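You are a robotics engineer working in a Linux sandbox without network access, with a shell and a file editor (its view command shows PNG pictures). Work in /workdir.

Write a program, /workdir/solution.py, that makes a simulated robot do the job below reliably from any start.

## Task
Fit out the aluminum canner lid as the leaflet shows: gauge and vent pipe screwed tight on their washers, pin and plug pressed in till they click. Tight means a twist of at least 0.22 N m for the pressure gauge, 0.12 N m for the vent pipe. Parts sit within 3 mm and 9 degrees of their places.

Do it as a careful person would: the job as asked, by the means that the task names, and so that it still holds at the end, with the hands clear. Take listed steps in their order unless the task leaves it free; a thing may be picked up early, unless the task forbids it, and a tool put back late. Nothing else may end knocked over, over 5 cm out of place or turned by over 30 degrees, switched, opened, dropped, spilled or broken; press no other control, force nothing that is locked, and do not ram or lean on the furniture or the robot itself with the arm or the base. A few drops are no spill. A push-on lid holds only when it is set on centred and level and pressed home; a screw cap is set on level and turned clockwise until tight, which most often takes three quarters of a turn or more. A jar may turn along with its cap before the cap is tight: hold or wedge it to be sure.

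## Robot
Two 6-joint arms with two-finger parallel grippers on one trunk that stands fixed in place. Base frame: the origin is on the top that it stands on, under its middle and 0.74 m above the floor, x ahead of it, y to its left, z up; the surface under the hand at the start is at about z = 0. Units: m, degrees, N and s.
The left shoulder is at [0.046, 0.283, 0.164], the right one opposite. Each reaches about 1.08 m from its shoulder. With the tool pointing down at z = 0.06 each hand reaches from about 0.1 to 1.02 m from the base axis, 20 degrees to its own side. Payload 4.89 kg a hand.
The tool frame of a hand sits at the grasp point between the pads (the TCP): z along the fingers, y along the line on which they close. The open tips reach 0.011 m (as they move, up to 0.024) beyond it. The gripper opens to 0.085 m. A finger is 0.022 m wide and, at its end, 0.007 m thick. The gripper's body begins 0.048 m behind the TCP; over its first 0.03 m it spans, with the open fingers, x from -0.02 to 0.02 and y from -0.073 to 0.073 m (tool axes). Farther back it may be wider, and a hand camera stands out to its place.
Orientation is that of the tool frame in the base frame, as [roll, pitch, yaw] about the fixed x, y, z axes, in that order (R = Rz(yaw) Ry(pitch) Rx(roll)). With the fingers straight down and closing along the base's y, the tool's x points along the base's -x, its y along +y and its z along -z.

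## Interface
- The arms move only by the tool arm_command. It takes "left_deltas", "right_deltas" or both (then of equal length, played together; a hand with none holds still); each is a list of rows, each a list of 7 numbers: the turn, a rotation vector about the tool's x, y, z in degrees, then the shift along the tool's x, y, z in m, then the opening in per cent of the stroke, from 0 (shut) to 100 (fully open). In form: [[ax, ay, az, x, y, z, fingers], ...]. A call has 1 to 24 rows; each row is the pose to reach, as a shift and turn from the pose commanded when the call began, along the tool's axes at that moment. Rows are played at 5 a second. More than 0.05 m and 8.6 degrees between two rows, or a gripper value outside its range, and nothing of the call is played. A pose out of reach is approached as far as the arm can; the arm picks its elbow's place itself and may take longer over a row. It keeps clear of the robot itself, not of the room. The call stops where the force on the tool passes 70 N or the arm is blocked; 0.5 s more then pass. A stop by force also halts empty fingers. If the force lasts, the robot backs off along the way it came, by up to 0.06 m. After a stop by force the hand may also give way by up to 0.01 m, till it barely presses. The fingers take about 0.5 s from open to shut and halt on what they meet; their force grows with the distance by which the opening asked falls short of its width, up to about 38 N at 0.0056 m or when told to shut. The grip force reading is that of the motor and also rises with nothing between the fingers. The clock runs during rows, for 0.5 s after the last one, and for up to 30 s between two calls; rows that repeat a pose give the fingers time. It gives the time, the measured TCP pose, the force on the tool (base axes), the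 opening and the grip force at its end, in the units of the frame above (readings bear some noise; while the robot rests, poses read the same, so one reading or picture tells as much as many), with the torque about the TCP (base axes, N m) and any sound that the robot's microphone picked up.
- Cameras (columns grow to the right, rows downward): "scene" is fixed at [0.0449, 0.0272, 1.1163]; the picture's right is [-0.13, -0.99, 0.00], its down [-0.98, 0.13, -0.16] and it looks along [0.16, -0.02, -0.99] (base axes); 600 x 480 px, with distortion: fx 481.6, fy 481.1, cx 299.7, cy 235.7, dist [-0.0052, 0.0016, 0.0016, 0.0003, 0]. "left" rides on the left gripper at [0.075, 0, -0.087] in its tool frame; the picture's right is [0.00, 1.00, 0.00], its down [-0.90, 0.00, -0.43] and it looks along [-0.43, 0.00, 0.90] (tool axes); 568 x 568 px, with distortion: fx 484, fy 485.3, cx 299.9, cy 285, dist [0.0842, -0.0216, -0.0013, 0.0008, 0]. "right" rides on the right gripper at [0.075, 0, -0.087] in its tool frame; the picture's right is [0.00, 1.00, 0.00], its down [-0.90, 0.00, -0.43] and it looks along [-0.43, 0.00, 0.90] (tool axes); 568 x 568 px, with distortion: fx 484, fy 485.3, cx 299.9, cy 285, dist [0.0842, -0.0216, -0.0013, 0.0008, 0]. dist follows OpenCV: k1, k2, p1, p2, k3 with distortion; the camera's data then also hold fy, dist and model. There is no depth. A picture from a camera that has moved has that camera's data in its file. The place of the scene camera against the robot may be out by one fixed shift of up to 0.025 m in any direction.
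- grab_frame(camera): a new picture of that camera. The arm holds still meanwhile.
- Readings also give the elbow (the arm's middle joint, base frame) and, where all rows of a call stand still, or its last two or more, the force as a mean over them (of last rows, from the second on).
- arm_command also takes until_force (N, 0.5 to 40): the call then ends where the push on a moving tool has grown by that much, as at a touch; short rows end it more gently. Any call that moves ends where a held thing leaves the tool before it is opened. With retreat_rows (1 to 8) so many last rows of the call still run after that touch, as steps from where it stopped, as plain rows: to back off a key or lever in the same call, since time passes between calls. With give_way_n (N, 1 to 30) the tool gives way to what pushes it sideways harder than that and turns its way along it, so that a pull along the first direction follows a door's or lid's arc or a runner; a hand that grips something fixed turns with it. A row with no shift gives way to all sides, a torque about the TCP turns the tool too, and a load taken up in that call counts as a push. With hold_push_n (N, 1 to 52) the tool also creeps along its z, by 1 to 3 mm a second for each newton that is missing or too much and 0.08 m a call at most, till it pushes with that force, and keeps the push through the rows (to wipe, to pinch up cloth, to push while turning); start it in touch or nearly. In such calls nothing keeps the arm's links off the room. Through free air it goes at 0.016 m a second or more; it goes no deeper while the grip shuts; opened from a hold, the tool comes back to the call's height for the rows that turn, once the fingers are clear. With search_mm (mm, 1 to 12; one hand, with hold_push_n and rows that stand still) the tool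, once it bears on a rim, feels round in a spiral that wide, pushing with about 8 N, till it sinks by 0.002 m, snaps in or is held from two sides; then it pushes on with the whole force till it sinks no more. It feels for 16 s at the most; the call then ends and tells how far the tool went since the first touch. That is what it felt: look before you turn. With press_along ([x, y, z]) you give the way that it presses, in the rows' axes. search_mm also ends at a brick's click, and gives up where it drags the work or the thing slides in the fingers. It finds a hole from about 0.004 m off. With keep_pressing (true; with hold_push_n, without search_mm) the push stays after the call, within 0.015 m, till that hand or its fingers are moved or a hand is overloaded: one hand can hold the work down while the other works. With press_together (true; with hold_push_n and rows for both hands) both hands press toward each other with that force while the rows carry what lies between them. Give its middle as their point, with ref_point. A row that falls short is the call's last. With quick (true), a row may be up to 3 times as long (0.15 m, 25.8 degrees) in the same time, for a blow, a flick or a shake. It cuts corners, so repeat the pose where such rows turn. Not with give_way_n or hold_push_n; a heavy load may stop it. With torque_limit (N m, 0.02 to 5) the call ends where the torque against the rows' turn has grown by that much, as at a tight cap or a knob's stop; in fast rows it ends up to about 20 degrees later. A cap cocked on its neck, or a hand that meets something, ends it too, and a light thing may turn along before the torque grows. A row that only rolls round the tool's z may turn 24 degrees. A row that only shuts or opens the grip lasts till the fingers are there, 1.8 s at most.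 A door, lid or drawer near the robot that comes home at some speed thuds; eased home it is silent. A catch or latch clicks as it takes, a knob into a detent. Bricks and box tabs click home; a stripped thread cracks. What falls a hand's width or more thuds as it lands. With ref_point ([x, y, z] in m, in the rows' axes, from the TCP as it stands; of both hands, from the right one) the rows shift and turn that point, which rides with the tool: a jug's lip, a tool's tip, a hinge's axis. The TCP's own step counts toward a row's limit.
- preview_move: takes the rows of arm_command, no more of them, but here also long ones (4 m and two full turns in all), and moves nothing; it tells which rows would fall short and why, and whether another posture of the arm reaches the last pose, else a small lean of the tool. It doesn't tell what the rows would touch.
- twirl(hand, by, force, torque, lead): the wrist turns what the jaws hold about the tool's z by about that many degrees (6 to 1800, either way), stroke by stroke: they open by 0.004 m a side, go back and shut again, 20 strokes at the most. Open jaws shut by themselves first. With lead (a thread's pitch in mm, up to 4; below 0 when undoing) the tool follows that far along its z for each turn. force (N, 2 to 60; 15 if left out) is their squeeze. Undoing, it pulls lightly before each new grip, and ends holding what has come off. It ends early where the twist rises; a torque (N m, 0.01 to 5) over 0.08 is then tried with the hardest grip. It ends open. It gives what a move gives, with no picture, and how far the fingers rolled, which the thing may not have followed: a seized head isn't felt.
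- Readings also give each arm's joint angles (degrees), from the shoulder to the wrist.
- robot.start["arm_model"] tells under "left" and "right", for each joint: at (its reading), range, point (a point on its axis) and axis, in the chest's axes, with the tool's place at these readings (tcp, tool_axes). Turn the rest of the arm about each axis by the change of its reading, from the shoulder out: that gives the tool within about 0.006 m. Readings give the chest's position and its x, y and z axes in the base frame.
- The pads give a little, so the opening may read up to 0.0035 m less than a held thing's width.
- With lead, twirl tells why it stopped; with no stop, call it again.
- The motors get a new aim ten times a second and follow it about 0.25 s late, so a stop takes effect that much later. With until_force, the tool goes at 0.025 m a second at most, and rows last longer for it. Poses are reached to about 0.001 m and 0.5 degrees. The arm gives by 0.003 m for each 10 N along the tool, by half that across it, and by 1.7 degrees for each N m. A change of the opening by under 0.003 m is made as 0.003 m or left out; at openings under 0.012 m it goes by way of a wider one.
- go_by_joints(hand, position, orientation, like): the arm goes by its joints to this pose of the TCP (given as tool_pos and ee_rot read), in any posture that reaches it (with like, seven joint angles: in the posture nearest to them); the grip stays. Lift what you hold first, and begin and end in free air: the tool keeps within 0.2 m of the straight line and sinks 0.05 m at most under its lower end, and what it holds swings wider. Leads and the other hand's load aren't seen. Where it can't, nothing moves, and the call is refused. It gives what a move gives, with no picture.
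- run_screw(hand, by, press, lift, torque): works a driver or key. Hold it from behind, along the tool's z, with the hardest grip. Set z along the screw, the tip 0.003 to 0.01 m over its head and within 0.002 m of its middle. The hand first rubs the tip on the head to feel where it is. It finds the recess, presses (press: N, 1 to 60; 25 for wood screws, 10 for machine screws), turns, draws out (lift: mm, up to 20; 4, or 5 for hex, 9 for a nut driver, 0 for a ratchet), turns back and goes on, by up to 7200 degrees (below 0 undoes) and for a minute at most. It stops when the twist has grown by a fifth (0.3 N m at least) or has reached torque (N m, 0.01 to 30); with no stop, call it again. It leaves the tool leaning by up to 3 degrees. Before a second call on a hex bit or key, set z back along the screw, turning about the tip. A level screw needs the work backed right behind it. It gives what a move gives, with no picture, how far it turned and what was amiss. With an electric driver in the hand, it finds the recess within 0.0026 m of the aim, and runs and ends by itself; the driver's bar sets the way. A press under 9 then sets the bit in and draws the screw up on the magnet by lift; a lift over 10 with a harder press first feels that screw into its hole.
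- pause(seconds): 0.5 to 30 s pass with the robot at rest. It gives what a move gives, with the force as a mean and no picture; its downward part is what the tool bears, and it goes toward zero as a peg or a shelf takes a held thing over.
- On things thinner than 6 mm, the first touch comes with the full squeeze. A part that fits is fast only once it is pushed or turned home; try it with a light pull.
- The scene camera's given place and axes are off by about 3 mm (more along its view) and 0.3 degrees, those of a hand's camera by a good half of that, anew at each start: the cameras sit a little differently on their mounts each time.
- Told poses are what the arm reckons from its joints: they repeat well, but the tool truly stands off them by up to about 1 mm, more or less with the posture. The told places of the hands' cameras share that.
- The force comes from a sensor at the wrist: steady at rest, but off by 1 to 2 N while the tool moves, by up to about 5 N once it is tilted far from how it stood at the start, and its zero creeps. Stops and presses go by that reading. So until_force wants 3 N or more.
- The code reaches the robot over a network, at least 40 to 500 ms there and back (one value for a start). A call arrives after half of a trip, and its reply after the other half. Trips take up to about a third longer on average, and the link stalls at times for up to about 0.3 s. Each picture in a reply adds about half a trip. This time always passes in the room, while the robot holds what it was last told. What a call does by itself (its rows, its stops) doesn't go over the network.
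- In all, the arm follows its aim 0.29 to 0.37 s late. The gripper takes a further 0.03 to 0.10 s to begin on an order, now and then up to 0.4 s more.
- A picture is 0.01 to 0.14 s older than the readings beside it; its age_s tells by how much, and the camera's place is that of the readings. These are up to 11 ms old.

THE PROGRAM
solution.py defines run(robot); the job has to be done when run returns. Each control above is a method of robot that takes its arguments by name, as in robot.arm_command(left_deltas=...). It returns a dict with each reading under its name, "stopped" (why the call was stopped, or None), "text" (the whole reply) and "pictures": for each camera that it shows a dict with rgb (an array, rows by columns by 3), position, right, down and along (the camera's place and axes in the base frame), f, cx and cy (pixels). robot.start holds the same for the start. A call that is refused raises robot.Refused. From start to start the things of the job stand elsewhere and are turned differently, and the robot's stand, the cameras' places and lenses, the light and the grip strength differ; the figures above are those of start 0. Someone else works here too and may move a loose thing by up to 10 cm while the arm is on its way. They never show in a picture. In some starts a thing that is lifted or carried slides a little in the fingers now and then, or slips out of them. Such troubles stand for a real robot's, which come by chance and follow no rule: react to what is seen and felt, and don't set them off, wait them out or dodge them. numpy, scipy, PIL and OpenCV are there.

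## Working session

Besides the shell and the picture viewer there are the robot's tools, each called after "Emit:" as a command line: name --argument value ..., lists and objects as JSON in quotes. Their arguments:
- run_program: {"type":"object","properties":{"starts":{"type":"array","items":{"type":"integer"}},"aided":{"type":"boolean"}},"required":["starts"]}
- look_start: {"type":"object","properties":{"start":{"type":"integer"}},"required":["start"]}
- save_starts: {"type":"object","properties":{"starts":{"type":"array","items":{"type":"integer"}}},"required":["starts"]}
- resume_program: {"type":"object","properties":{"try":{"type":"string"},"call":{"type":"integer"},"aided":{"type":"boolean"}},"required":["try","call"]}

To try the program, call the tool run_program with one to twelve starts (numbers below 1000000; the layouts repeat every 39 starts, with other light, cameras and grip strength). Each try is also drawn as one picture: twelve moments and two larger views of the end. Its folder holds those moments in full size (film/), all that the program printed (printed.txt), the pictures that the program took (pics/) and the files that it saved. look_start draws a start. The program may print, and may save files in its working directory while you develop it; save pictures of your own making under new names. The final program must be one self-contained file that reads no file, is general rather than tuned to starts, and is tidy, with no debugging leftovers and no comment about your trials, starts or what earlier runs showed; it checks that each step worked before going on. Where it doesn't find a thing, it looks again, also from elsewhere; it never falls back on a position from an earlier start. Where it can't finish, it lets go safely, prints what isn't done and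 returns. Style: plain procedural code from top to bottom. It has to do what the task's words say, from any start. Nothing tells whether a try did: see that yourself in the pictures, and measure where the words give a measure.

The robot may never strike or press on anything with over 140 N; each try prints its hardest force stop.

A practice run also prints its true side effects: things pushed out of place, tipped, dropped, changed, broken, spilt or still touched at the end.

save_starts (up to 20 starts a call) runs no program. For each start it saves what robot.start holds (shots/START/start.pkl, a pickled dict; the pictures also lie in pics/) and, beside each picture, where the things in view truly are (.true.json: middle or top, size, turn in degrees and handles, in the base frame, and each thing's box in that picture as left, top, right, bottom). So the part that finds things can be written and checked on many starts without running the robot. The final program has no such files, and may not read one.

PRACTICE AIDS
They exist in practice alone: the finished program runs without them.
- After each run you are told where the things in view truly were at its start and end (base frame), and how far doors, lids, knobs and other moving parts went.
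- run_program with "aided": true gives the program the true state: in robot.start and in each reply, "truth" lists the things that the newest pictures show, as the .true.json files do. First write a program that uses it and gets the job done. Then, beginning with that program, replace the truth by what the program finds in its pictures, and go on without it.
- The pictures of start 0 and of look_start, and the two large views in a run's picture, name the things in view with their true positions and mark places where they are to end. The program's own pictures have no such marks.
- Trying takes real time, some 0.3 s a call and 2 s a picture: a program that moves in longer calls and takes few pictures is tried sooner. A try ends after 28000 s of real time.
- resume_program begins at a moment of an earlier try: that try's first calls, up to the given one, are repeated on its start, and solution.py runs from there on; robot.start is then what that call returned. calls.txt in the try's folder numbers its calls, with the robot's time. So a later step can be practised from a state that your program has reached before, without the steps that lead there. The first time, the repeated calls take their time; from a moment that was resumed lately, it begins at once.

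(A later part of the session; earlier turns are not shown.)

```bash
cd /workdir && cat src/i_look.py src/j_hands.py
```

```text
# ---------------------------------------------------------------- looking round

# Survey views for the left hand (mirrored for the right one): the point looked at, heading and lean.
SURVEYS = ([((0.47, 0.40), 0, -10), ((0.45, 0.02), 0, -10), ((0.17, 0.14), -90, -15), ((0.12, -0.28), -90, 10)],
           [((0.36, 0.52), 60, -15), ((0.62, 0.30), -40, 0), ((0.30, -0.12), -60, -25), ((0.03, -0.2), -120, 10),
            ((0.22, -0.48), -90, 25)])


def viewing_pose(point, distance, yaw, lean):
    """The tool pose that has a point in the middle of the hand camera's picture."""
    axes = tool_axes(yaw, lean)
    return point - axes @ (CAMERA_PLACE + distance * CAMERA_AXES[:, 2]), axes


def survey_views(plan):
    views = []
    for hand in sorted(HANDS, key=lambda hand: np.abs(joints_of(hand) - PARKED).max() < 5):
        cell["opening"][hand] = STROKE
        for (x, y), yaw, lean in plan:
            side = mirror(hand)[1]
            try:
                travel(hand, viewing_pose(np.array([x, y * side, 0]), 0.46, yaw * side, lean))
                views.append(snap(hand))
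            except Setback as trouble:
                print("Skipped a view:", trouble)
    return views


def look_at(point, earlier=(), distance=0.2, hands=HANDS, without=(), along=None):
    """A close view of a point, from well aside of the earlier ones, or as nearly along a level line as may be."""
    poses = [viewing_pose(point, distance, yaw, lean) for lean in (0, -12, 12, -25, 25, 38) for yaw in range(0, 360, 15)]
    eyes = np.array([place(pose, CAMERA_PLACE) for pose in poses])
    solids, best = known_solids(), (np.inf, None, None)
    costs = np.array([angle_between(pose[1][:, 2], -UP) / 25 for pose in poses])
    blinds = known_solids(without) + robot_solids()
    costs += [4 * (not in_line_of_sight(eye, point + 0.1 * (eye - point), blinds)[0]) for eye in eyes]
    for view in earlier:
        costs += [max(0, 46 - angle_between(eye - point, camera_of(view)[0] - point)) / 8 for eye in eyes]
    if along is not None:
        costs += 8 * np.maximum(0.6 - np.abs((eyes - point) @ along) / distance, 0)
    for hand in hands:
        joints = inverse(hand, *map(np.array, zip(*poses)))
        free = clearance(hand, joints, STROKE, solids, load_balls(hand)) > 0.008
        total = np.where(free, costs + np.abs(joints - joints_of(hand)).max(axis=1) / 150, np.inf)
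        best = min(best, (total.min(), hand, poses[total.argmin()]), key=lambda entry: entry[0])
    if best[1] is None:
        raise Setback("there is no way to look there")
    if load_balls(best[1]) is None:
        cell["opening"][best[1]] = STROKE
    travel(best[1], best[2])
    return snap(best[1])


def set_lid(pose):
    """Notes where the lid is, and with it the parts on it."""
    cell["lid"] = pose
    for name, seat in cell["fitted"].items():
        cell["things"][name] = compose(pose, seat)


def taken(kind, pose, name):
    """Whether a sighting is of something else that is known."""
    others, point = [other for other in cell["things"] if other in PARTS and other not in (name, cell["held"])], middle(kind, pose)
    return any(norm((middle(other) - point)[:2]) < 0.016 or distance_to(solid, point) < 0.003
               for other in others for solid in solids_of(kind_of(other), cell["things"][other]))


def note_parts(views, names, **where):
    """Gives each of these parts the likeliest sighting that no other thing accounts for."""
    found = [(score - 0.15 * bool(unseen_on(support(pose[0]))), kind, pose) for kind in sorted({kind_of(name) for name in names})
             for score, pose in sightings(views, kind, **where)]
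    for name in names:
        cell["things"].pop(name, None)
    for score, kind, pose in sorted(found, key=lambda entry: -entry[0]):
        wanted = [name for name in names if kind_of(name) == kind and name not in cell["things"]]
        doubted = any(other == kind and norm(point - middle(kind, pose)) < 0.02 for other, point in cell["false"])
        if wanted and score > 0.45 and not doubted and not taken(kind, pose, wanted[0]):
            cell["things"][wanted[0]] = pose


def note_furniture(views):
    """Finds the leaflet and the lid."""
    score, pose = see_leaflet(views)
    if score * len(views) > 0.6:
        cell["things"]["leaflet"] = pose
    lids = [see_lid(view, np.array([0.35, 0]), 0.33) for view in views]
    pose, marks = max(lids, key=lambda entry: len(entry[1]), default=(None, {}))
    if pose:
        set_lid(pose)


def note_blocks(views):
    """Finds the blocks and the holes in them, as points on each block with their diameters."""
    found = []
    for score, pose in sightings(views, "block"):
        if score > 0.45 and all(norm(pose[0] - other[0]) > 0.055 for other in found):
            found.append(pose)
    for name in [name for name in cell["things"] if kind_of(name) in ("block", "bar")]:
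        del cell["things"][name]
    cell["holes"] = []
    for name, pose in zip(("block 1", "block 2"), found):
        cell["things"][name] = pose
        spots = [(place(invert(pose), point), size) for view in views if shown_in(view, pose[0] + BLOCK_TOP * UP)[0]
                 for point, size in dark_spots(view, pose[0] + BLOCK_TOP * UP, 0.1) if size > 0.008]
        spots = [(point, size) for point, size in spots if abs(point[0]) < 0.075 and abs(point[1]) < 0.02]
        while spots:
            same = [spot for spot in spots if norm(spot[0] - spots[0][0]) < 0.008]
            spots = [spot for spot in spots if norm(spot[0] - same[0][0]) >= 0.008]
            cell["holes"].append((name, np.mean([spot[0] for spot in same], axis=0), np.median([spot[1] for spot in same])))


def note_bars():
    """A washer that lies above a block has a bar under it, across the block."""
    for number, washer in (("1", "blue washer"), ("2", "red washer")):
        pose = cell["things"].get(washer)
        for name, block in list(cell["things"].items()):
            if pose and kind_of(name) == "block" and washer not in cell["fitted"]:
                along, across, _ = place(invert(block), pose[0])
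                if abs(along) < 0.085 and abs(across) < 0.03:
                    cell["things"]["bar " + number] = place(block, [along, 0, BLOCK_TOP]), block[1]


def take_stock(views):
    """Finds everything that is not yet on the lid."""
    note_blocks(views)
    note_parts(views, [name for name in PARTS if name not in cell["fitted"]], on_lid=True)
    note_bars()


def look_round(thorough=False):
    views = survey_views(SURVEYS[0] + SURVEYS[1] * thorough)
    note_furniture(views)
    take_stock(views)


def face_forward(pose):
    """The standing gauge's pose, turned so that its printed face looks along its -y."""
    centre = place(pose, 0.043 * UP)
    view = look_at(centre, without=["gauge"], along=pose[1][:, 1])
    side = np.sign((camera_of(view)[0] - centre) @ pose[1][:, 1])
    x, z = np.meshgrid(*[np.arange(-20, 20, 0.4)] * 2)
    pixels = project(view, place(pose, np.stack([x, 0 * x + 11.5 * side, z + 43], axis=2) * MM))
    grey = cv2.remap(view["rgb"].mean(axis=2), pixels.astype(np.float32), None, cv2.INTER_LINEAR)
    strokes = grey < 0.8 * cv2.morphologyEx(cv2.GaussianBlur(grey, (0, 0), 0.7), cv2.MORPH_CLOSE, disc(9))
    printed = strokes[np.hypot(x, z) < 19].mean() > 0.04
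    print('  face',side,round(strokes[np.hypot(x, z) < 19].mean(),3),round((camera_of(view)[0] - centre) @ pose[1][:, 1]/0.2,2)); cv2.imwrite(f"face{cell['robot'].n}.png",np.uint8(np.hstack([grey,strokes*255]))[::-1]) #D
    return pose if printed == (side < 0) else (pose[0], pose[1] @ turn("z", 180))


def inspect(name, point):
    """Looks at a point from two sides; the likeness and pose of the part there."""
    kind, spot = kind_of(name), support(point)
    ignore, views = unseen_on(spot), [look_at(point, without=[name])]
    rough = scan(views[0], kind, spot, 0.025, ignore)
    if max([score for score, _ in rough], default=0) < 0.3:
        return 0.0, None
    views.append(look_at(point, views, without=[name]))
    missing = [other for other in PARTS if other not in cell["things"]]
    if missing:
        note_parts(views, missing, centre=point, half=0.1)
    score, pose = max((refine(views, kind, pose, level_motions(kind, pose), ignore=ignore) for _, pose in rough), key=lambda entry: entry[0])
    axes = pose[1].T if kind == "gauge" else np.array([np.cross(UP, pose[1][:, 2]), UP])
    tipping = np.vstack([np.eye(6)[:3], np.c_[0 * axes, axes * 0.1 / span_of(kind)]])
    loose_score, loose = refine(views, kind, pose, tipping, 2e-4, ignore)
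    print('  inspect', name, round(score,2), round(loose_score,2), middle(name,pose)*1e3, (middle(name,loose)-middle(name,pose))*1e3, round(angle_between(pose[1][:,2],UP)), round(angle_between(pose[1][:,2],loose[1][:,2]),1)); terr(name,pose) #D
    if "washer" in kind:
        bars = [bar for other, bar in cell["things"].items() if kind_of(other) == "bar" and norm(bar[0] - pose[0]) < 0.025]
        return score, (pose[0], (bars + [pose])[0][1])
    return (loose_score, loose) if loose_score > score + 0.05 else (score, pose)


def locate(name):
    """Finds a loose part exactly: where it was last seen, or else after looking all round again."""
    for attempt in range(5):
        if name in cell["things"]:
            point = middle(name)
            score, pose = inspect(name, point)
            if score > LIKELY:
                cell["things"][name] = pose
                return
            if attempt:
                cell["false"].append((kind_of(name), point))
        print('  survey for',name) #D
        look_round(thorough=attempt > 0)
    raise Setback(f"the {name} is not to be found")


# ---------------------------------------------------------------- planning grasps

# Where the pads meet a part: the ends of that line and the width there in mm, and the turns about its axis that will do.
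ANY_SPIN, ALONG_BAR = range(0, 360, 15), (70, 90, 110, 250, 270, 290)
GRIPS = {"pin": ((0, 0, 0), (0, 0, 11), 17, ANY_SPIN), "plug": ((0, 0, 0), (0, 0, 8), 22, ANY_SPIN),
         "vent": ((0, 0, 18), (0, 0, 35), 6.5, ANY_SPIN), "gauge": ((0, -10, 43), (0, 10, 43), 54, (0, 180)),
         "regulator": ((0, 0, 10), (0, 0, 27), 19.5, ANY_SPIN), "ring": ((0, 0, 1), (0, 0, 9), 40, ANY_SPIN),
         "red washer": ((0, 0, 0), (0, 0, 3), 26, ALONG_BAR), "blue washer": ((0, 0, 0), (0, 0, 3), 20, ALONG_BAR)}
SCREWING_GRIPS = {"vent": ((0, 0, 0), (0, 0, 11), 17.3, range(30, 360, 60)), "gauge": ((0, 0, 46), (0, 0, 66), 23, (90, 270))}
HEXAGON = (0, 0, 0), (0, 0, 11), 19, ANY_SPIN
# The lowest level on a part, in mm, that the fingers may come to, since it is wider below.
LOWEST = {"vent": 13, "regulator": 6}
PAD_HALF_WIDTH = 0.011
HOVER = 0.06
YAWS = range(0, 360, 15)


def backed(pose, distance):
    """A tool pose drawn back along the fingers."""
    return shifted(pose, -distance * pose[1][:, 2])


def rolled(pose, angle):
    """A tool pose turned about the fingers, clockwise as seen from behind."""
    return pose[0], pose[1] @ turn("z", angle)


def floor_under(pose, height):
    """A level in the base frame, as an upward direction and a height in a part's own axes."""
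    return pose[1][2], height - pose[0][2]


def hold_on(grip_line, axes, floors):
    """How good the best grip with these tool axes is, and its tool pose on the part; the tips stay above the floors."""
    first, last, width = (np.array(value) * MM for value in grip_line[:3])
    line = (np.linspace(first, last, 7) - (first + last) / 2) @ axes
    across, depth = (grid.ravel() for grid in np.meshgrid(np.arange(-10, 10.1, 0.5) * MM, np.arange(-4, 16, 0.25) * MM))
    cover = np.minimum(PAD_HALF_WIDTH - np.abs(line[:, :1] - across), depth - line[:, 2:])
    worth = np.clip(cover / (0.1 * width + 0.002) + 0.3, 0, 1.3).mean(axis=0) - np.abs(across) - 0.5 * depth
    tips = (first + last) / 2 + np.outer(across, axes[:, 0]) + np.outer(depth, axes[:, 2])
    for up, lowest in floors:
        worth[tips @ up - PAD_HALF_WIDTH * abs(axes[:, 0] @ up) - (width / 2 + 0.007) * abs(axes[:, 1] @ up) < lowest] = -1
    best = worth.argmax()
    return worth[best], (tips[best] - tip_reach(width) * axes[:, 2], axes)


def ease_of(hand, tools, opening, spot, without=()):
    """For tool poses over a spot: how freely the hand gets there and away, or -inf where it does not."""
    solids = [(shifted(pose, -0.006 * UP), half) if distance_to((pose, half), spot - MM * UP) < 0 else (pose, half)
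              for pose, half in known_solids(without)]
    positions, axes = map(np.array, zip(*tools))
    joints = inverse(hand, positions, axes)
    gaps = clearance(hand, joints, opening, solids)
    for back, up in ((0.012, 0), (0.03, 0), (HOVER, 0), (0, 0.02), (0, HOVER)):
        free = gaps > MM
        if free.any():
            way = inverse(hand, positions[free] - back * axes[free, :, 2] + up * UP, axes[free])
            gaps[free] = np.minimum(gaps[free], clearance(hand, way, opening, solids))
    strain = np.sum(((joints[:, [2, 4, 5]] - [100, 90, 0]) / [110, 120, 400]) ** 2, axis=1)
    return np.where(gaps > MM, 150 * np.minimum(gaps, 0.008) - strain, -np.inf)


def grip_styles(kind, goal):
    """Grip lines, each with the tool's axes on the part, the floors for the finger tips and a handicap.

    Without a goal, it is the grip for screwing. A part that is only laid elsewhere may also be taken end to end.
    """
    if not goal:
        return [(SCREWING_GRIPS[kind], tool_axes(90), [(UP, 1.5 * MM)], 0)]
    floors = [(UP, LOWEST[kind] * MM)] if kind in LOWEST else []
    styles = [(GRIPS[kind], turn("y", skew) @ tool_axes(90, pitch), floors, abs(skew) / 40)
              for pitch in range(-170, 181, 10) for skew in (range(-60, 61, 15) if kind == "gauge" else [0])]
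    if kind in ("pin", "plug", "vent") and abs(goal[1][2, 2]) < 0.1:
        ends = middle_of(kind) / MM, middle_of(kind) / MM, np.ptp(points_of(kind)[:, 2]) / MM, ANY_SPIN
        styles += [(ends, turn("z", spin) @ turn("x", 90), [], 1) for spin in ANY_SPIN]
        styles += [(HEXAGON, tool_axes(90, pitch), [], 0.5) for pitch in range(-170, 181, 10) if kind == "vent"]
    return [style for style in styles if (goal[1] @ style[1])[2, 2] < -0.15]


def grasps(name, pose, goal):
    """The ways to take a part so that it can be set down like the goal pose, the best first."""
    kind, spot, holds = kind_of(name), support(middle(name, pose)), []
    gap = -0.01 * MM if "washer" in kind else 1.5 * MM
    ground = support(middle(name, goal))[2] if goal else None
    # On the table a part is let go a little early, so there the tips may reach farther down it.
    ground = [floor_under(goal, ground + gap if ground else -MM)] if goal else []
    for grip_line, canonical, floors, handicap in grip_styles(kind, goal):
        for spin in grip_line[3]:
            about = np.zeros(3), turn("z", spin)
            turned = compose(pose, about)
            axes = turned[1] @ canonical
            if abs(axes[2, 1]) < (0.2 if kind == "gauge" else 0.135) and axes[2, 2] < -0.15:
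                worth, hold = hold_on(grip_line, canonical, floors + ground + [floor_under(turned, spot[2] + gap)])
                if worth > 0.3:
                    leans = np.array([angle_between(axes[:, 2], -UP), angle_between((goal or pose)[1] @ canonical[:, 2], -UP)])
                    holds.append({"worth": 1.5 * worth - np.sum(leans / 50 + (leans / 150) ** 2) - handicap, "width": grip_line[2] * MM,
                                  "hold": compose(about, hold), "later": hold if goal else compose(about, hold)})
    found = []
    cell["things"][name], known = pose, cell["things"].get(name)
    for hand, room, width in itertools.product(HANDS, (0.006, 0.003), {hold["width"] for hold in holds}):
        opening, alike = max(width + 2 * room, 0.013), [hold for hold in holds if hold["width"] == width]
        ease = ease_of(hand, [compose(pose, hold["hold"]) for hold in alike], opening, spot)
        found += [{**hold, "worth": hold["worth"] + free + 20 * room, "hand": hand, "opening": opening}
                  for hold, free in zip(alike, ease) if free > -np.inf]
    cell["things"][name] = known
    return sorted(found, key=lambda grasp: -grasp["worth"])


def best_setting(name, hand, hold, width, goals):
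    """Of the goal poses for a part, the one that a hand with this hold reaches most freely, and how freely."""
    tools = [shifted(compose(goal, hold), 0.004 * UP) for goal in goals]
    ease = ease_of(hand, tools, width + 0.01, support(goals[0][0]), [name])
    return ease.max(), goals[ease.argmax()]


def plan_transfer(name, pose, goals, screwing=False):
    """A grasp and a goal that go together, or None."""
    best, settings = (-np.inf, None), {}
    for grasp in grasps(name, pose, None if screwing else goals[0]):
        key = grasp["hand"], grasp["later"][1].tobytes()
        if key not in settings and (len(settings) < 12 or best[1] is None and len(settings) < 40):
            settings[key] = best_setting(name, grasp["hand"], grasp["later"], grasp["width"], goals)
            best = max(best, (grasp["worth"] + settings[key][0], (grasp, settings[key][1])), key=lambda entry: entry[0])
    return best[1]


def free_spots(name, count=3):
    """Open places on the table, well within reach."""
    grid = np.array([(x, y, 0.0) for x in np.arange(0.25, 0.62, 0.025) for y in np.arange(-0.5, 0.51, 0.025)])
    solids = known_solids([name]) + robot_solids()
    room = np.min([distance_to(solid, grid + 0.012 * UP) for solid in solids], axis=0)
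    aside = np.linalg.norm(grid - middle(name), axis=1)
    worth, spots = np.minimum(room, 0.11) - 0.04 * aside - 0.15 * np.abs(grid[:, 0] - 0.42), []
    for _ in range(count):
        spots.append(grid[worth.argmax()])
        worth[np.linalg.norm(grid - spots[-1], axis=1) < 0.12] = -1
    return spots


def socket_goals(name):
    """Poses in which a threaded part stands in a free hole of a block."""
    holes = [place(cell["things"][block], point) for block, point, size in cell["holes"] if 0.0104 < size < 0.0125]
    others = [solid for other in PARTS if other != name and other in cell["things"]
              for solid in solids_of(kind_of(other), cell["things"][other])]
    holes = [hole for hole in holes if all(distance_to(solid, hole + 0.005 * UP) > 0.015 for solid in others)]
    if not holes:
        raise Setback(f"there is no hole to stand the {name} in")
    return [(hole, turn("z", yaw)) for hole in holes for yaw in YAWS]


def plan_staging(name, goals):
    """A grasp and a pose on the open table from which the part can be brought to one of the goals."""
    kind, pose = kind_of(name), cell["things"][name]
    tilts = [sign * tilt for tilt in RESTS[kind] for sign in (1, -1) if 45 < tilt < 135 or sign > 0 and kind not in SCREWING_GRIPS]
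    for spot, tilt, yaw in itertools.product(free_spots(name), tilts, range(0, 360, 45)):
        staged = resting(kind, spot, yaw, tilt)
        plan = plan_transfer(name, pose, [staged])
        if plan and plan_transfer(name, staged, goals):
            return plan
    raise Setback(f"the {name} cannot be reached")
```

```bash
cd /workdir && cat src/k_take.py src/l_seat.py
```

```text
# ---------------------------------------------------------------- taking and putting down

SQUEEZE = 0.009


def still_held():
    return cell["held"] is not None and abs(width_of(cell["holder"]) - cell["grip width"]) < 0.003


def check_grip():
    if cell["held"] and not still_held():
        raise Setback(f"the {cell['held']} has slipped out of the fingers")


def approach(hand, goal, step=0.002):
    """Moves toward a tool pose till the tool bears on something; how far it then is from that pose.

    A touch that is felt in motion counts only if a small further push meets resistance, too.
    """
    free, way = force_on(hand), goal[0] - cell["aim"][hand][0]
    way = way / norm(way)
    for _ in range(8):
        if not glide(hand, goal, step, until_force=3.5)["stopped"]:
            break
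        touch = pose_of(hand)[0], goal[1]
        play(hand, [shifted(touch, 1.5 * MM * way)] * 2)
        push = force_on(hand) - free
        print('     touch',round((goal[0]-touch[0])@way*1e3,1),'push',push,'moved',round((pose_of(hand)[0]-touch[0])@way*1e3,1)) #D
        if push @ way < -2 and (pose_of(hand)[0] - touch[0]) @ way < 1.2 * MM:
            play(hand, [touch] * 2)
            return float((goal[0] - touch[0]) @ way)
    return float((goal[0] - pose_of(hand)[0]) @ way)


def pick(name, grasp):
    """Takes a part, after a last look at it from just above."""
    hand, hold, width = grasp["hand"], grasp["hold"], grasp["width"]
    kind, pose = kind_of(name), cell["things"][name]
    tool, cell["opening"][hand] = compose(pose, hold), grasp["opening"]
    travel(hand, backed(tool, HOVER))
    score, seen = refine([snap(hand)], kind, pose, level_motions(kind, pose), ignore=unseen_on(support(pose[0])))
    print('  pick', name, hand, round(score,2), (middle(name, seen) - middle(name))*1e3, 'lean', round(angle_between(compose(pose, hold)[1][:,2],-UP)), 'open', round(grasp['opening'],3), 'worth', round(grasp['worth'],2)); terr(name,seen) #D
    if score < 0.25 or norm(middle(name, seen) - middle(name)) > 0.005:
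        raise Setback(f"the {name} is no longer where it was")
    settle(hand, backed(tool, 0.03))
    if "washer" in kind:
        glide(hand, backed(tool, 0.004))
        there = approach(hand, backed(tool, -0.004), 0.001) < 0.007
    else:
        there = approach(hand, tool, 0.005) < 0.002
    rep(hand,f'  at {(pose_of(hand)[0]-tool[0])*1e3}') #D
    reached = grip(hand, width - SQUEEZE) if there else 0
    for _ in range(3 if kind == "vent" and width > 0.01 else 0):
        if reached > width + 0.6 * MM:
            grip(hand, grasp["opening"])
            tool = rolled(tool, 20)
            glide(hand, tool)
            reached = grip(hand, width - SQUEEZE)
    rep(hand, '  gripped') #D
    if not width - 0.004 < reached < width + 0.003:
        grip(hand, grasp["opening"])
        settle(hand, backed(tool, HOVER), 0.01)
        raise Setback(f"the fingers missed the {name}")
    cell.update({"held": name, "holder": hand, "in hand": invert(grasp["later"]), "grip width": reached})
    cell["taken as"] = compose(tool, cell["in hand"])[1]
    trh('gripped') #D
    for _ in range(3):
        if not glide(hand, shifted(tool, HOVER * UP), 0.01)["stopped"]:
            break
    trh('lifted') #D
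    check_grip()


def let_go(hand):
    """Opens the fingers and draws the hand back."""
    if cell["held"]:
        cell["things"][cell["held"]] = compose(pose_of(hand), cell["in hand"])
    grip(hand, max(width_of(hand), cell["grip width"] + 0.011))
    cell["held"] = None
    learn_aim(hand)
    settle(hand, backed(cell["aim"][hand], HOVER), 0.01)


def push_down(hand, free, most):
    """Pushes straight down, harder with each step, till a click is heard or the push has grown to most."""
    for _ in range(25):
        if cell["clicked"] or force_on(hand)[2] - free > most:
            break
        play(hand, [shifted(cell["aim"][hand], -1.5 * MM * UP)] * 2)
        rep(hand,'    press') #D


def level_axes(tool):
    """Two level directions: in the plane of a tool's pads, and across it."""
    yaw = heading(tool[1][:, 1])
    return direction(yaw - 90), direction(yaw)


def insert(tool, depth, slack, push=0):
    """Lowers the held part into or over what takes it, till it is within slack of a tool pose that lies this deep.

    Where it lands on the rim, it is tried a little aside, mostly in the plane of the pads, where it may have slid.
    Returns the upward force that the tool read in free air.
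    """
    hand, (along, across) = cell["holder"], level_axes(tool)
    travel(hand, shifted(tool, (depth + 0.02) * UP))
    for a, b in ((0, 0), (2, 0), (-2, 0), (0, 1.5), (0, -1.5), (4, 0), (-4, 0), (6, 0), (-6, 0)):
        trial = shifted(tool, (a * along + b * across) * MM)
        settle(hand, shifted(trial, (depth + 0.007) * UP))
        check_grip()
        free = force_on(hand)[2]
        approach(hand, shifted(trial, -0.004 * UP))
        if push:
            push_down(hand, free, push)
        rep(hand,f'  insert {a} {b} short {(pose_of(hand)[0][2] - tool[0][2])*1e3:.1f}'); trh() #D
        check_grip()
        if cell["clicked"] or pose_of(hand)[0][2] - tool[0][2] < slack:
            return free
        glide(hand, shifted(trial, (depth + 0.009) * UP))
    raise Setback(f"the {cell['held']} does not go in")


def peek(tool, target):
    """A picture from near a tool pose that shows the target past the fingers and what they hold."""
    hand, load = cell["holder"], solids_of(kind_of(cell["held"]), cell["in hand"])
    ring, (along, across) = target + 0.011 * np.array([direction(angle) for angle in range(0, 360, 60)]), level_axes(tool)
    shifts = [up * UP + a * along + b * across for up in (0.03, 0.05, 0.08, 0.11)
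              for a in (0, -0.02, 0.02, -0.04, 0.04, -0.07, 0.07) for b in (0, -0.04, 0.04, -0.07, 0.07)]
    for shift, tip in sorted(itertools.product(shifts, (0, -20, -40)), key=lambda entry: norm(entry[0]) - entry[1] / 600):
        trial = {**cell["last view"], "hand": hand, "tool": (tool[0] + shift, tool[1] @ turn("y", tip)), "width": width_of(hand)}
        blinds = [(compose(trial["tool"], pose), half) for pose, half in load]
        blinds += solids_of("gauge", cell["things"]["gauge"]) if "gauge" in cell["fitted"] else []
        if (np.abs(project(trial, ring) - 284).max() < 250 and shown_in(trial, ring).all()
                and in_line_of_sight(camera_of(trial)[0], ring, blinds).all()
                and clearance(hand, inverse(hand, *trial["tool"]), width_of(hand), known_solids(), load_balls(hand))[0] > 0.008):
            print('  peek', shift*1e3, tip) #D
            travel(hand, trial["tool"])
            check_grip()
            view = snap(hand)
            trh('peek') #D
            return view
    raise Setback("there is no way to see where the part goes")


def hole_near(view, point, reach):
    """The middle of the hole that a view shows within reach of a point, or None."""
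    spots = [spot for spot, size in dark_spots(view, point, reach + 0.017) if size > 0.007 and norm(spot - point) < reach]
    return spots[0] if spots else None


def stand_in_block(goal):
    """Stands the held part in a block's hole."""
    name, hand, hold = cell["held"], cell["holder"], invert(cell["in hand"])
    hole = hole_near(peek(compose(goal, hold), goal[0]), goal[0], 0.012)
    if hole is None:
        cell["holes"] = []
        raise Setback("the block's hole is not where it was")
    print('  hole',(hole-goal[0])*1e3) #D
    block = min((other for other, _, _ in cell["holes"]), key=lambda other: norm(middle(other) - hole))
    cell["things"][block] = shifted(cell["things"][block], hole - goal[0])
    insert(compose((hole, goal[1]), hold), 0.011, 0.0065)
    let_go(hand)
    cell["things"][name] = hole, goal[1]


def lay_down(goal):
    """Lets the held part go just above the table."""
    name, hand = cell["held"], cell["holder"]
    tool = compose(goal, invert(cell["in hand"]))
    travel(hand, shifted(tool, 0.03 * UP))
    check_grip()
    glide(hand, shifted(tool, 0.015 * UP))
    approach(hand, shifted(tool, 0.003 * UP))
    let_go(hand)
    cell["things"][name] = goal


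def put_aside():
    """Puts the held part on an open spot, the same way up as it was taken."""
    name, hand, hold = cell["held"], cell["holder"], invert(cell["in hand"])
    settings = []
    for spot in free_spots(name):
        position = spot - (points_of(kind_of(name)) @ cell["taken as"][2]).min() * UP
        goals = [(position, turn("z", yaw) @ cell["taken as"]) for yaw in YAWS]
        settings.append(best_setting(name, hand, hold, width_of(hand), goals))
    lay_down(max(settings, key=lambda entry: entry[0])[1])


def fetch(name):
    """Ends with a part held so that it can be seated; on the way it may be turned and put down again."""
    threaded = name in SCREWING_GRIPS
    for _ in range(5):
        if threaded and not cell["holes"]:
            look_round()
        locate(name)
        pose = cell["things"][name]
        if threaded and pose[1][2, 2] > 0.98:
            pose = cell["things"][name] = face_forward(pose) if name == "gauge" else pose
            plan = plan_transfer(name, pose, seat_goals(name), screwing=True)
            if plan:
                return pick(name, plan[0])
        goals = socket_goals(name) if threaded else seat_goals(name)
        direct = plan_transfer(name, pose, goals)
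        grasp, goal = direct or plan_staging(name, goals)
        pick(name, grasp)
        if not direct:
            lay_down(goal)
        elif threaded:
            stand_in_block(goal)
        else:
            return
    raise Setback(f"the {name} will not stand upright")


# ---------------------------------------------------------------- seating the parts

# For each part: its hole, the part that it goes on, and in mm the height of its seat, how deep it goes
# from a first touch, and how far above the seat it may stop and still count as gone in.
SEATS = {"plug": ("plug", None, 30, 9, 7.5), "pin": ("pin", None, 30.5, 13, 10.5),
         "blue washer": ("vent", None, 30, 2, 0), "red washer": ("gauge", None, 30, 2, 0),
         "vent": ("vent", "blue washer", 33, 11, 6.5), "gauge": ("gauge", "red washer", 33, 11, 6.5),
         "regulator": ("vent", "vent", 49, 22, 7), "ring 1": ("vent", "regulator", 53, 43, 7), "ring 2": ("vent", "regulator", 63, 33, 7)}
TWISTS = {"vent": 0.22, "gauge": 0.4}
THREAD_PITCH, FEWEST_DEGREES = 1.0, 540


def seat_of(name):
    """A part's pose on the lid, in the lid's axes."""
    hole, _, height = SEATS[name][:3]
    return np.array([*LID_HOLES[hole][:2], height]) * MM, np.eye(3)


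def seat_goals(name):
    """The poses in which a part may be set on. The gauge takes just over three turns, and is to end facing the vent."""
    position, axes = compose(cell["lid"], seat_of(name))
    return [(position, axes @ turn("z", yaw)) for yaw in ([6] if name == "gauge" else YAWS)]


def find_lid():
    """Measures anew where the lid is, from one side after the other."""
    views, hands = [], [cell["holder"]] if cell["held"] else HANDS
    for distance in (0.38, 0.45, 0.42, 0.5):
        views.append(look_at(cell["lid"][0] + LID_TOP * UP, views[-1:], distance, hands))
        pose, marks = see_lid(views[-1], cell["lid"][0], 0.22)
        print('  find_lid',list(marks),pose and (pose[0]-cell['lid'][0])*1e3) #D
        if pose:
            return set_lid(pose)
    raise Setback("the lid is not to be found")


def offset_seen(view, name):
    """How far off its known place a view shows a fitted part, or None."""
    score, seen = see_seated([view], name, cell["things"][name])
    print('  seen',name,round(score,2),(seen[0] - cell["things"][name][0])*1e3); dbg(view,'seated '+name,seen) #D
    return seen[0] - cell["things"][name][0] if score > 0.35 else None


def aim_at_seat(name):
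    """The tool pose that seats the held part, after a last look at the seat."""
    hand, hold, (_, under, _, depth, _) = cell["holder"], invert(cell["in hand"]), SEATS[name]
    for _ in range(3):
        ease, goal = best_setting(name, hand, hold, width_of(hand), seat_goals(name))
        if ease == -np.inf:
            raise Setback(f"the {name} cannot be set in place with this grip")
        mark = np.r_[goal[0][:2], {"vent": 0.04, "regulator": 0.09}.get(under, 0.0295)]
        view = peek(shifted(compose(goal, hold), max(depth - 11, 0) * MM * UP), mark)
        if under in ("vent", "regulator"):
            offset = offset_seen(view, under)
        else:
            hole = hole_near(view, mark, 0.004)
            offset = None if hole is None or under and offset_seen(view, under) is None else hole - mark
        print('  offset',offset if offset is None else offset*1e3) #D
        # A ring darkens the view of the regulator's knob, which then only tells that it is there.
        if offset is not None and under == "regulator" and norm(offset) < 0.006:
            return compose(goal, hold)
        if offset is not None and norm(offset) < 0.003:
            set_lid(shifted(cell["lid"], offset))
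            return compose(shifted(goal, offset), hold)
        find_lid()
    if under and under != "vent":
        del cell["fitted"][under]
    raise Setback(f"the seat of the {name} is not to be seen")


def press_in(name, tool, depth, slack):
    """Presses the pin or the plug in till it clicks: as it is held, and then, if need be, with the shut finger tips."""
    hand = cell["holder"]
    push_down(hand, insert(tool, depth, slack, push=12), 45)
    glide(hand, (pose_of(hand)[0], tool[1]))
    let_go(hand)
    if not cell["clicked"]:
        top = place(cell["things"][name], points_of(name)[:, 2].max() * UP)
        tools = [(np.r_[seat_goals(name)[0][0][:2], top[2] + tip_reach(0) + 0.012], tool_axes(yaw)) for yaw in YAWS]
        tool = tools[ease_of(hand, tools, 0, support(top)).argmax()]
        cell["opening"][hand] = 0
        travel(hand, tool)
        free = force_on(hand)[2]
        approach(hand, shifted(tool, -0.022 * UP))
        push_down(hand, free, 58)
        settle(hand, shifted(tool, 0.03 * UP), 0.01)
    if not cell["clicked"]:
        raise Setback(f"the {name} does not click")


def lay_washer(name, tool):
    """Lets a washer go just above its recess, with the tips clear of the rim, and looks that it lies in it."""
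    hand = cell["holder"]
    travel(hand, shifted(tool, 0.025 * UP))
    settle(hand, shifted(tool, 0.012 * UP))
    glide(hand, shifted(tool, 0.0038 * UP), 0.002)
    rep(hand,'  over'); trh() #D
    let_go(hand)
    cell["things"][name] = compose(cell["lid"], seat_of(name))
    offset = offset_seen(snap(hand), name)
    if offset is None or norm(offset) > 0.002:
        raise Setback(f"the {name} does not lie in its recess")


def twist_on(hand):
    return float(cell["now"][hand + "_ft_torque"][2])


def twirl_vent(hand):
    """Turns the vent pipe with the robot's own strokes; whether it got tight, and after how many degrees."""
    turned = 0
    for _ in range(3):
        reply = call("twirl", hand=hand, by=750, lead=THREAD_PITCH, force=20, torque=TWISTS["vent"])
        cell["aim"][hand], cell["opening"][hand] = pose_of(hand), width_of(hand)
        turned += reply.get("fingers rolled", 0)
        rep(hand,'  twirl'); tr('vent pipe') #D
        if "torque asked for" in (reply["stopped"] or ""):
            return True, turned
    return False, turned


def turn_gauge(hand):
    """Like twirl_vent, but by half turns, since the dial needs a wider opening between strokes than twirl makes."""
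    free, turned = twist_on(hand), 0
    for _ in range(12):
        start, roll = cell["aim"][hand], -joints_of(hand)[5] * mirror(hand)[1]
        if roll > 60:
            grip(hand, 0.072)
            play(hand, [rolled(start, -angle) for angle in (*range(18, 181, 18), 180)])
            grip(hand, cell["grip width"] - SQUEEZE)
            check_grip()
            start, roll = cell["aim"][hand], roll - 180
        angles = np.linspace(0, 150 - roll, int((150 - roll) / (7.6 if turned < 800 else 3.8)) + 2)[1:]
        reply = play(hand, [rolled(start, angle) for angle in angles], torque_limit=0.12)
        turned += -joints_of(hand)[5] * mirror(hand)[1] - roll
        rep(hand,f'  stroke {turned:.0f}') #D
        for step in range(10 if reply["stopped"] else 0):
            play(hand, [rolled(cell["aim"][hand], 2)] * 2)
            print('    tighten',round(twist_on(hand)-free,2)) #D
            if twist_on(hand) - free > TWISTS["gauge"] - 0.01 * step:
                return True, turned
    return False, turned


def screw_in(name, tool):
    """Grips the part anew over the middle of its hole and screws it tight. One that has not caught is lifted out again."""
    hand, turned = cell["holder"], 0
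    grip(hand, cell["grip width"] + 0.01)
    settle(hand, (np.r_[tool[0][:2], cell["aim"][hand][0][2]], tool[1]))
    grip(hand, cell["grip width"] - SQUEEZE)
    for _ in range(2):
        tight, degrees = (twirl_vent if name == "vent" else turn_gauge)(hand)
        turned += degrees
        if tight and turned > FEWEST_DEGREES:
            return let_go(hand)
        grip(hand, cell["grip width"] - SQUEEZE)
        if approach(hand, shifted(cell["aim"][hand], 0.016 * UP)) < 0.003:
            raise Setback(f"the {name} has not caught its thread")
    let_go(hand)
    raise Impasse(f"the {name} is stuck in its thread")


def fit(name):
    """Brings one part to its place."""
    fetch(name)
    tool, (depth, slack) = aim_at_seat(name), np.array(SEATS[name][3:]) * MM
    if name in ("plug", "pin"):
        press_in(name, tool, depth, slack)
    elif "washer" in name:
        lay_washer(name, tool)
    elif name in SCREWING_GRIPS:
        insert(tool, depth, slack)
        screw_in(name, tool)
    else:
        insert(tool, depth, slack)
        let_go(cell["holder"])
    cell["fitted"][name] = seat_of(name)
    set_lid(cell["lid"])
    snap(cell['holder']); terr(name,cell['things'][name],'SEATED '+name) #D
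```

```bash
cd /workdir && cat src/m_run.py src/g_fit.py
```

```text
# ---------------------------------------------------------------- the job

MOST_SETBACKS = 6


def begin(robot):
    cell.update({"robot": robot, "now": robot.start, "lid": None, "things": {}, "fitted": {}, "holes": [], "false": [],
                 "held": None, "holder": None, "clicked": False, "ready": False})
    for key, value in (("opening", STROKE), ("mount", (CAMERA_PLACE, CAMERA_AXES)), ("blocked", [])):
        cell[key] = {hand: copy.copy(value) for hand in HANDS}
    cell["aim"] = {hand: pose_of(hand) for hand in HANDS}
    read_arms(robot.start)


def get_ready():
    """Raises the hands, looks round, measures both hand cameras against the lid and notes where everything is."""
    for hand in HANDS if cell["lid"] is None else ():
        position, axes = pose_of(hand)
        glide(hand, (np.r_[position[0] - 0.03, position[1], max(position[2] + 0.03, 0.36)], axes), 0.04)
    views = survey_views(SURVEYS[0])
    cell["tint"] = {hand: table_tint([view for view in views if view["hand"] == hand] or views) for hand in HANDS}
    note_furniture(views)
    if cell["lid"] is None or "leaflet" not in cell["things"]:
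        views += survey_views(SURVEYS[1])
        note_furniture(views)
    if cell["lid"] is None:
        raise Setback("the lid is not to be seen")
    for hand in HANDS[::-1]:
        calibrate(hand)
    take_stock(views)
    cell["ready"] = True
    print({k:np.round(middle(k)*1e3).astype(int).tolist() for k in cell['things']}) #D


def free_hands():
    """After a setback, a part that is still held is put aside."""
    if still_held():
        put_aside()
    cell["held"], cell["clicked"] = None, False


def check_lid():
    """A last look at the fitted lid; a regulator that is gone is to be fitted again, with its rings."""
    views = []
    for _ in range(3):
        views.append(look_at(middle("regulator"), views, 0.25, without=["regulator", "ring 1", "ring 2", "vent"]))
        offset = offset_seen(views[-1], "regulator")
        if offset is not None and norm(offset) < 0.006:
            return
        find_lid()
    for name in PARTS[-3:]:
        del cell["fitted"][name]
    raise Setback("the regulator is not on the vent pipe")


def to_do():
    return [name for name in PARTS if name not in cell["fitted"]]


def run(robot):
    robot=dev_start(robot) #D
    begin(robot)
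    dev_state() #D
    setbacks = dict.fromkeys(PARTS, 0)
    while to_do() and setbacks[to_do()[0]] < MOST_SETBACKS:
        name = to_do()[0]
        dev_step(name) #D
        try:
            free_hands()
            if not cell["ready"]:
                get_ready()
                dev_step(name) #D
            fit(name)
            if not to_do():
                check_lid()
        except Setback as trouble:
            print(f"Setback with the {name}: {trouble}.")
            setbacks[name] += MOST_SETBACKS if isinstance(trouble, Impasse) else 1
            if setbacks[name]>=DEV_MOST: setbacks[name]=99 #D
    dev_step('end') #D
    for step in (free_hands, *(functools.partial(park, hand) for hand in HANDS)):
        try:
            step()
        except Setback as trouble:
            print(f"Setback in clearing the hands: {trouble}.")
    print(f"Not done: {', '.join(to_do())}." if to_do() else "The lid is fitted out.")


# ---------------------------------------------------------------- shapes

def lathe(material, *outline):
    """A convex round piece from (height, radius) pairs in mm: material, points and the surface normals there."""
    outline = np.array([(outline[0][0], 0), *outline, (outline[-1][0], 0)]) * MM
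    spokes = np.array([direction(angle) for angle in range(0, 360, 15)])
    points, normals = [], []
    for a, b in zip(outline, outline[1:]):
        rise, spread = (b - a) / norm(b - a)
        points += [a[0] * UP + a[1] * spokes, b[0] * UP + b[1] * spokes]
        normals += [rise * spokes - spread * UP] * 2
    return material, np.vstack(points), np.vstack(normals)


def cuboid(material, xs, ys, zs):
    return material, np.array(list(itertools.product(xs, ys, zs))) * MM, None


def moved(piece, pose):
    return piece[0], place(pose, piece[1]), None if piece[2] is None else piece[2] @ pose[1].T


def annulus(material, inner, outer, height):
    return [lathe(material, (0, outer), (height, outer)), lathe("gap", (0, inner)), lathe("gap", (height, inner))]


# Each part stands along its z, with z = 0 at the face that it is seated on.
DIAL = moved(lathe("steel", (-11.5, 26), (-10, 27), (10, 27), (11.5, 26)), (0.043 * UP, turn("x", 90)))
THREAD = lathe("gold", (-11, 4), (-10, 4.8), (0, 4.8))
SHEET = (np.array([0.0, 0.0, 0.133]), turn("y", -54))
SHAPES = {
    "pin": [lathe("steel", (-13, 3), (-10, 4), (0, 4)), lathe("gold", (0, 8.5), (11, 8.5), (12, 7.5))],
    "plug": [lathe("black", (-9, 4.5), (-5.5, 6), (0, 6)), lathe("black", (0, 11), (8, 11), (11, 6))],
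    "vent": [THREAD, lathe("gold", (0, 9.3), (11, 9.3)), lathe("steel", (11, 3.25), (36, 3.25), (38, 2.5))],
    "gauge": [THREAD, lathe("gold", (0, 11.7), (11, 11.7)), lathe("gold", (11, 6), (17, 6)), DIAL],
    "regulator": [lathe("steel", (0, 19), (4, 19)), lathe("steel", (4, 9.75), (27, 9.75), (31, 8.25)),
                  lathe("black", (31, 8.25), (45, 8.25), (47, 6))],
    "ring": annulus("steel", 10.5, 20, 10),
    "red washer": annulus("red", 5.75, 13, 3),
    "blue washer": annulus("blue", 5.75, 10, 3),
    "block": [cuboid("wood", (-85, 85), (-30, 30), (0, 18))],
    "bar": [cuboid("wood", (-5, 5), (-26, 26), (0, 8))],
    "leaflet": [moved(cuboid("neutral", (-164, -90), (-210, 210), (0,)), SHEET),
                moved(cuboid("paper", (-90, -40), (-240, 240), (0,)), SHEET)],
}
SHAPES.update({"seated " + kind: [piece for piece in pieces if piece[1][:, 2].min() > -MM] for kind, pieces in SHAPES.items()})
# The tilts at which a thing comes to rest, each with the headings worth trying.
ALL_ROUND, HALF_ROUND = range(0, 360, 20), range(0, 180, 15)
RESTS = {
    "pin": {90: ALL_ROUND, 180: [0]}, "plug": {0: [0], 180: [0], 90: ALL_ROUND}, "vent": {90: ALL_ROUND, 0: [0]},
    "gauge": {90: ALL_ROUND, 0: HALF_ROUND}, "regulator": {0: [0], 103: ALL_ROUND}, "ring": {0: [0]},
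    "red washer": {0: [0]}, "blue washer": {0: [0]}, "block": {0: HALF_ROUND}, "leaflet": {0: range(-30, 31, 6)},
}


@functools.lru_cache(None)
def points_of(kind):
    return np.vstack([piece[1] for piece in SHAPES[kind]])


@functools.lru_cache(None)
def middle_of(kind):
    points = points_of(kind)
    return (points.min(axis=0) + points.max(axis=0)) / 2


@functools.lru_cache(None)
def span_of(kind):
    return np.linalg.norm(points_of(kind) - middle_of(kind), axis=1).max()


def resting(kind, spot, yaw, tilt):
    """The pose of a thing that rests on a spot, its middle straight above it. Upright on a block, it stands in a hole."""
    axes = turn("z", yaw) @ turn("x", tilt)
    position = spot - axes @ middle_of(kind)
    position[2] = spot[2] - (0 if tilt == 0 and spot[2] == BLOCK_TOP else (points_of(kind) @ axes[2]).min())
    return position, axes


# ---------------------------------------------------------------- fitting shapes to pictures

def ramp(values, no, yes):
    return np.clip((values - no) / (yes - no) * 2 - 1, -1, 1)


def fill_hull(image, pixels, value):
    if len(pixels) > 2:
        cv2.fillConvexPoly(image, cv2.convexHull(np.int32(np.clip(pixels, -1e4, 1e4) * 16)), value, shift=4)


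def table_tint(views):
    """The logarithmic colour of the table, which fills most of these views."""
    colours = np.log(np.vstack([view["rgb"][20:330:4, 20:-20:4].reshape(-1, 3) for view in views]) + 4)
    return np.median(colours - colours[:, 1:2], axis=0)


def hidden_in(view):
    """Marks the pixels that show the fingers or the picture's empty margin."""
    hidden = cv2.dilate(np.uint8(view["rgb"].max(axis=2) == 0), disc(5))
    tip, half = tip_reach(view["width"]) / MM, view["width"] / 2 / MM
    for side in (-1, 1):
        pad = cuboid(None, (-11.5, 11.5), (half, half + 8.5), (tip + 0.5, tip - 40))[1]
        link = np.vstack([cuboid(None, (-8, 8), (half + 5, half + 13), (tip - 5,))[1],
                          cuboid(None, (-20, 20), (half + 5, half + 50), (tip - 40, -48))[1]])
        for points in (pad, link):
            fill_hull(hidden, project(view, place(view["tool"], points * [1, side, 1])), 1)
    return hidden


def colour_maps(view):
    """For each material, how much every pixel looks like it: from -1 to 1, and 0 where the view is hidden."""
    if "maps" not in view:
        colours = np.log(cv2.GaussianBlur(view["rgb"], (0, 0), 0.8) + 4) - cell["tint"][view["hand"]]
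        red, blue, light = colours[..., 0] - colours[..., 1], colours[..., 2] - colours[..., 1], colours.mean(axis=2)
        shown = np.float32(1 - hidden_in(view))
        table = (np.abs(red) < 0.08) & (np.abs(blue) < 0.12) & (shown > 0)
        light -= np.median(light[table]) if table.sum() > 500 else np.median(light) - 0.75
        neutral = np.minimum(ramp(red, -0.07, -0.19), ramp(blue, -0.15, 0.0))
        maps = {"neutral": neutral, "steel": np.minimum(neutral, ramp(light, -0.5, -0.1)),
                "black": np.minimum(neutral, ramp(light, 0.3, -0.1)), "gold": ramp(blue, -0.45, -0.8),
                "wood": np.minimum(ramp(blue, -0.1, -0.3), ramp(blue, -0.9, -0.7)),
                "red": np.minimum(ramp(red, 0.2, 0.6), ramp(blue, -0.6, -0.3)),
                "blue": ramp(blue - red, 0.55, 0.95)}
        view["maps"] = {material: np.float32(values * shown) for material, values in maps.items()}
    return view["maps"]


def window(view, kind, centre, half, pitch, ignore=()):
    """The overhead colour maps round a point, for the materials of one kind of thing."""
    materials = {piece[0] for piece in SHAPES[kind]} & set(colour_maps(view)) - set(ignore)
    return {"eye": camera_of(view)[0], "centre": centre, "pitch": pitch,
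            "maps": {material: overhead(view, view["maps"][material], centre, half, pitch) for material in sorted(materials)}}


def regions(sight, kind, pose, size):
    """For each material, where a thing would show it in a window, and the margin round it, which would not.

    Bare steel counts only where it mirrors the room; elsewhere it takes the colour of what is beneath.
    """
    names, eye, plane = list(sight["maps"]), sight["eye"], sight["centre"]
    labels, outlines = np.zeros((size, size), np.uint8), np.zeros((len(names), size, size), np.uint8)
    eye_height = place(invert(pose), eye)[2]
    for material, points, normals in sorted(SHAPES[kind], key=lambda piece: -abs(piece[1][:, 2].mean() - eye_height)):
        rays = place(pose, points) - eye
        pixels = (eye + rays * (plane[2] - eye[2]) / np.minimum(rays[:, 2:], -MM) - plane)[:, :2] / sight["pitch"] + size // 2
        fill_hull(labels, pixels, 0 if material == "gap" else 255)
        if material in names:
            fill_hull(outlines[names.index(material)], pixels, 1)
            if material == "steel":
                normals = normals @ pose[1].T
                facing = -np.sum(rays * normals, axis=1)
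                pixels = pixels[(facing > 0) & (rays[:, 2] + 2 * facing * normals[:, 2] > 0.25 * rays[:, 2])]
            fill_hull(labels, pixels, names.index(material) + 1)
    reach = np.ones((2 * max(2, int(0.1 * span_of(kind) / sight["pitch"])) + 1,) * 2, np.uint8)
    outside = np.uint8(labels == 0)
    return [(sight["maps"][name], np.uint8(labels == i + 1), cv2.dilate(outlines[i], reach) & outside)
            for i, name in enumerate(names)]


def likeness(sights, kind, pose):
    """How well windows agree with a thing at a pose: 1 at best, about 0 for none."""
    total = 0.0
    for sight in sights:
        parts = regions(sight, kind, pose, len(next(iter(sight["maps"].values()))))
        scores = [(cv2.mean(values, inside)[0] - cv2.mean(values, margin)[0]) / 2 for values, inside, margin in parts]
        total += np.average(scores, weights=[cv2.countNonZero(inside) ** 0.3 + 1e-6 for _, inside, _ in parts])
    return float(total / len(sights))


def refine(views, kind, pose, motions, stiffness=0.0, ignore=(), fineness=70):
    """The best likeness near a pose and the pose that has it.

    Each motion is a row of a shift in mm and a turn about the thing's middle in degrees, in the base frame.
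    """
    middle, span = place(pose, middle_of(kind)), span_of(kind)
    sights = [window(view, kind, middle, 2 * span, span / fineness, ignore) for view in views]

    def stepped(x):
        motion = x @ motions
        swing = Rotation.from_rotvec(motion[3:], degrees=True).as_matrix()
        return middle + motion[:3] * MM + swing @ (pose[0] - middle), swing @ pose[1]

    def cost(x):
        return np.sum(stiffness * x ** 2) - likeness(sights, kind, stepped(x))

    x = np.zeros(len(motions))
    for reach in (span / 0.012, span / 0.04):
        simplex = x + np.vstack([0 * x, np.eye(len(x))]) * reach
        x = minimize(cost, x, method="Nelder-Mead", options={"initial_simplex": simplex, "xatol": reach / 12, "fatol": 1}).x
    return likeness(sights, kind, stepped(x)), stepped(x)


def level_motions(kind, pose):
    """The ways in which a resting thing can lie differently: along x, along y and, unless it stands round, in heading."""
    motions = np.eye(6)[[0, 1, 5]] * [1, 1, 1, 1, 1, 0.06 / span_of(kind)]
    return motions[:2] if abs(pose[1][2, 2]) > 0.99 and len(RESTS[kind].get(0, [0])) == 1 else motions


def scan(view, kind, spot, reach, ignore=()):
    """For each resting tilt, the pose within reach of a spot that a coarse search likes best, with its likeness."""
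    span = span_of(kind)
    pitch, found = span / 14, []
    for tilt, yaws in RESTS[kind].items():
        centre = place(resting(kind, spot, 0, tilt), middle_of(kind))
        sight, best = window(view, kind, centre, 2 * span + reach, pitch, ignore), (0.0, None)
        if max(values.max() for values in sight["maps"].values()) < 0.3:
            continue
        for yaw in yaws:
            pose = resting(kind, spot, yaw, tilt)
            parts = regions(sight, kind, pose, 57)
            scores = [cv2.matchTemplate(values, np.float32(inside / (inside.sum() + 1) - margin / (margin.sum() + 1)), cv2.TM_CCORR)
                      for values, inside, margin in parts]
            scores = np.average(scores, axis=0, weights=[inside.sum() ** 0.3 + 1e-6 for _, inside, _ in parts]) / 2
            _, score, _, peak = cv2.minMaxLoc(scores)
            if score > best[0]:
                best = score, shifted(pose, np.r_[(np.array(peak) - len(scores) // 2) * pitch, 0])
        found += [best] if best[1] else []
    return found
```

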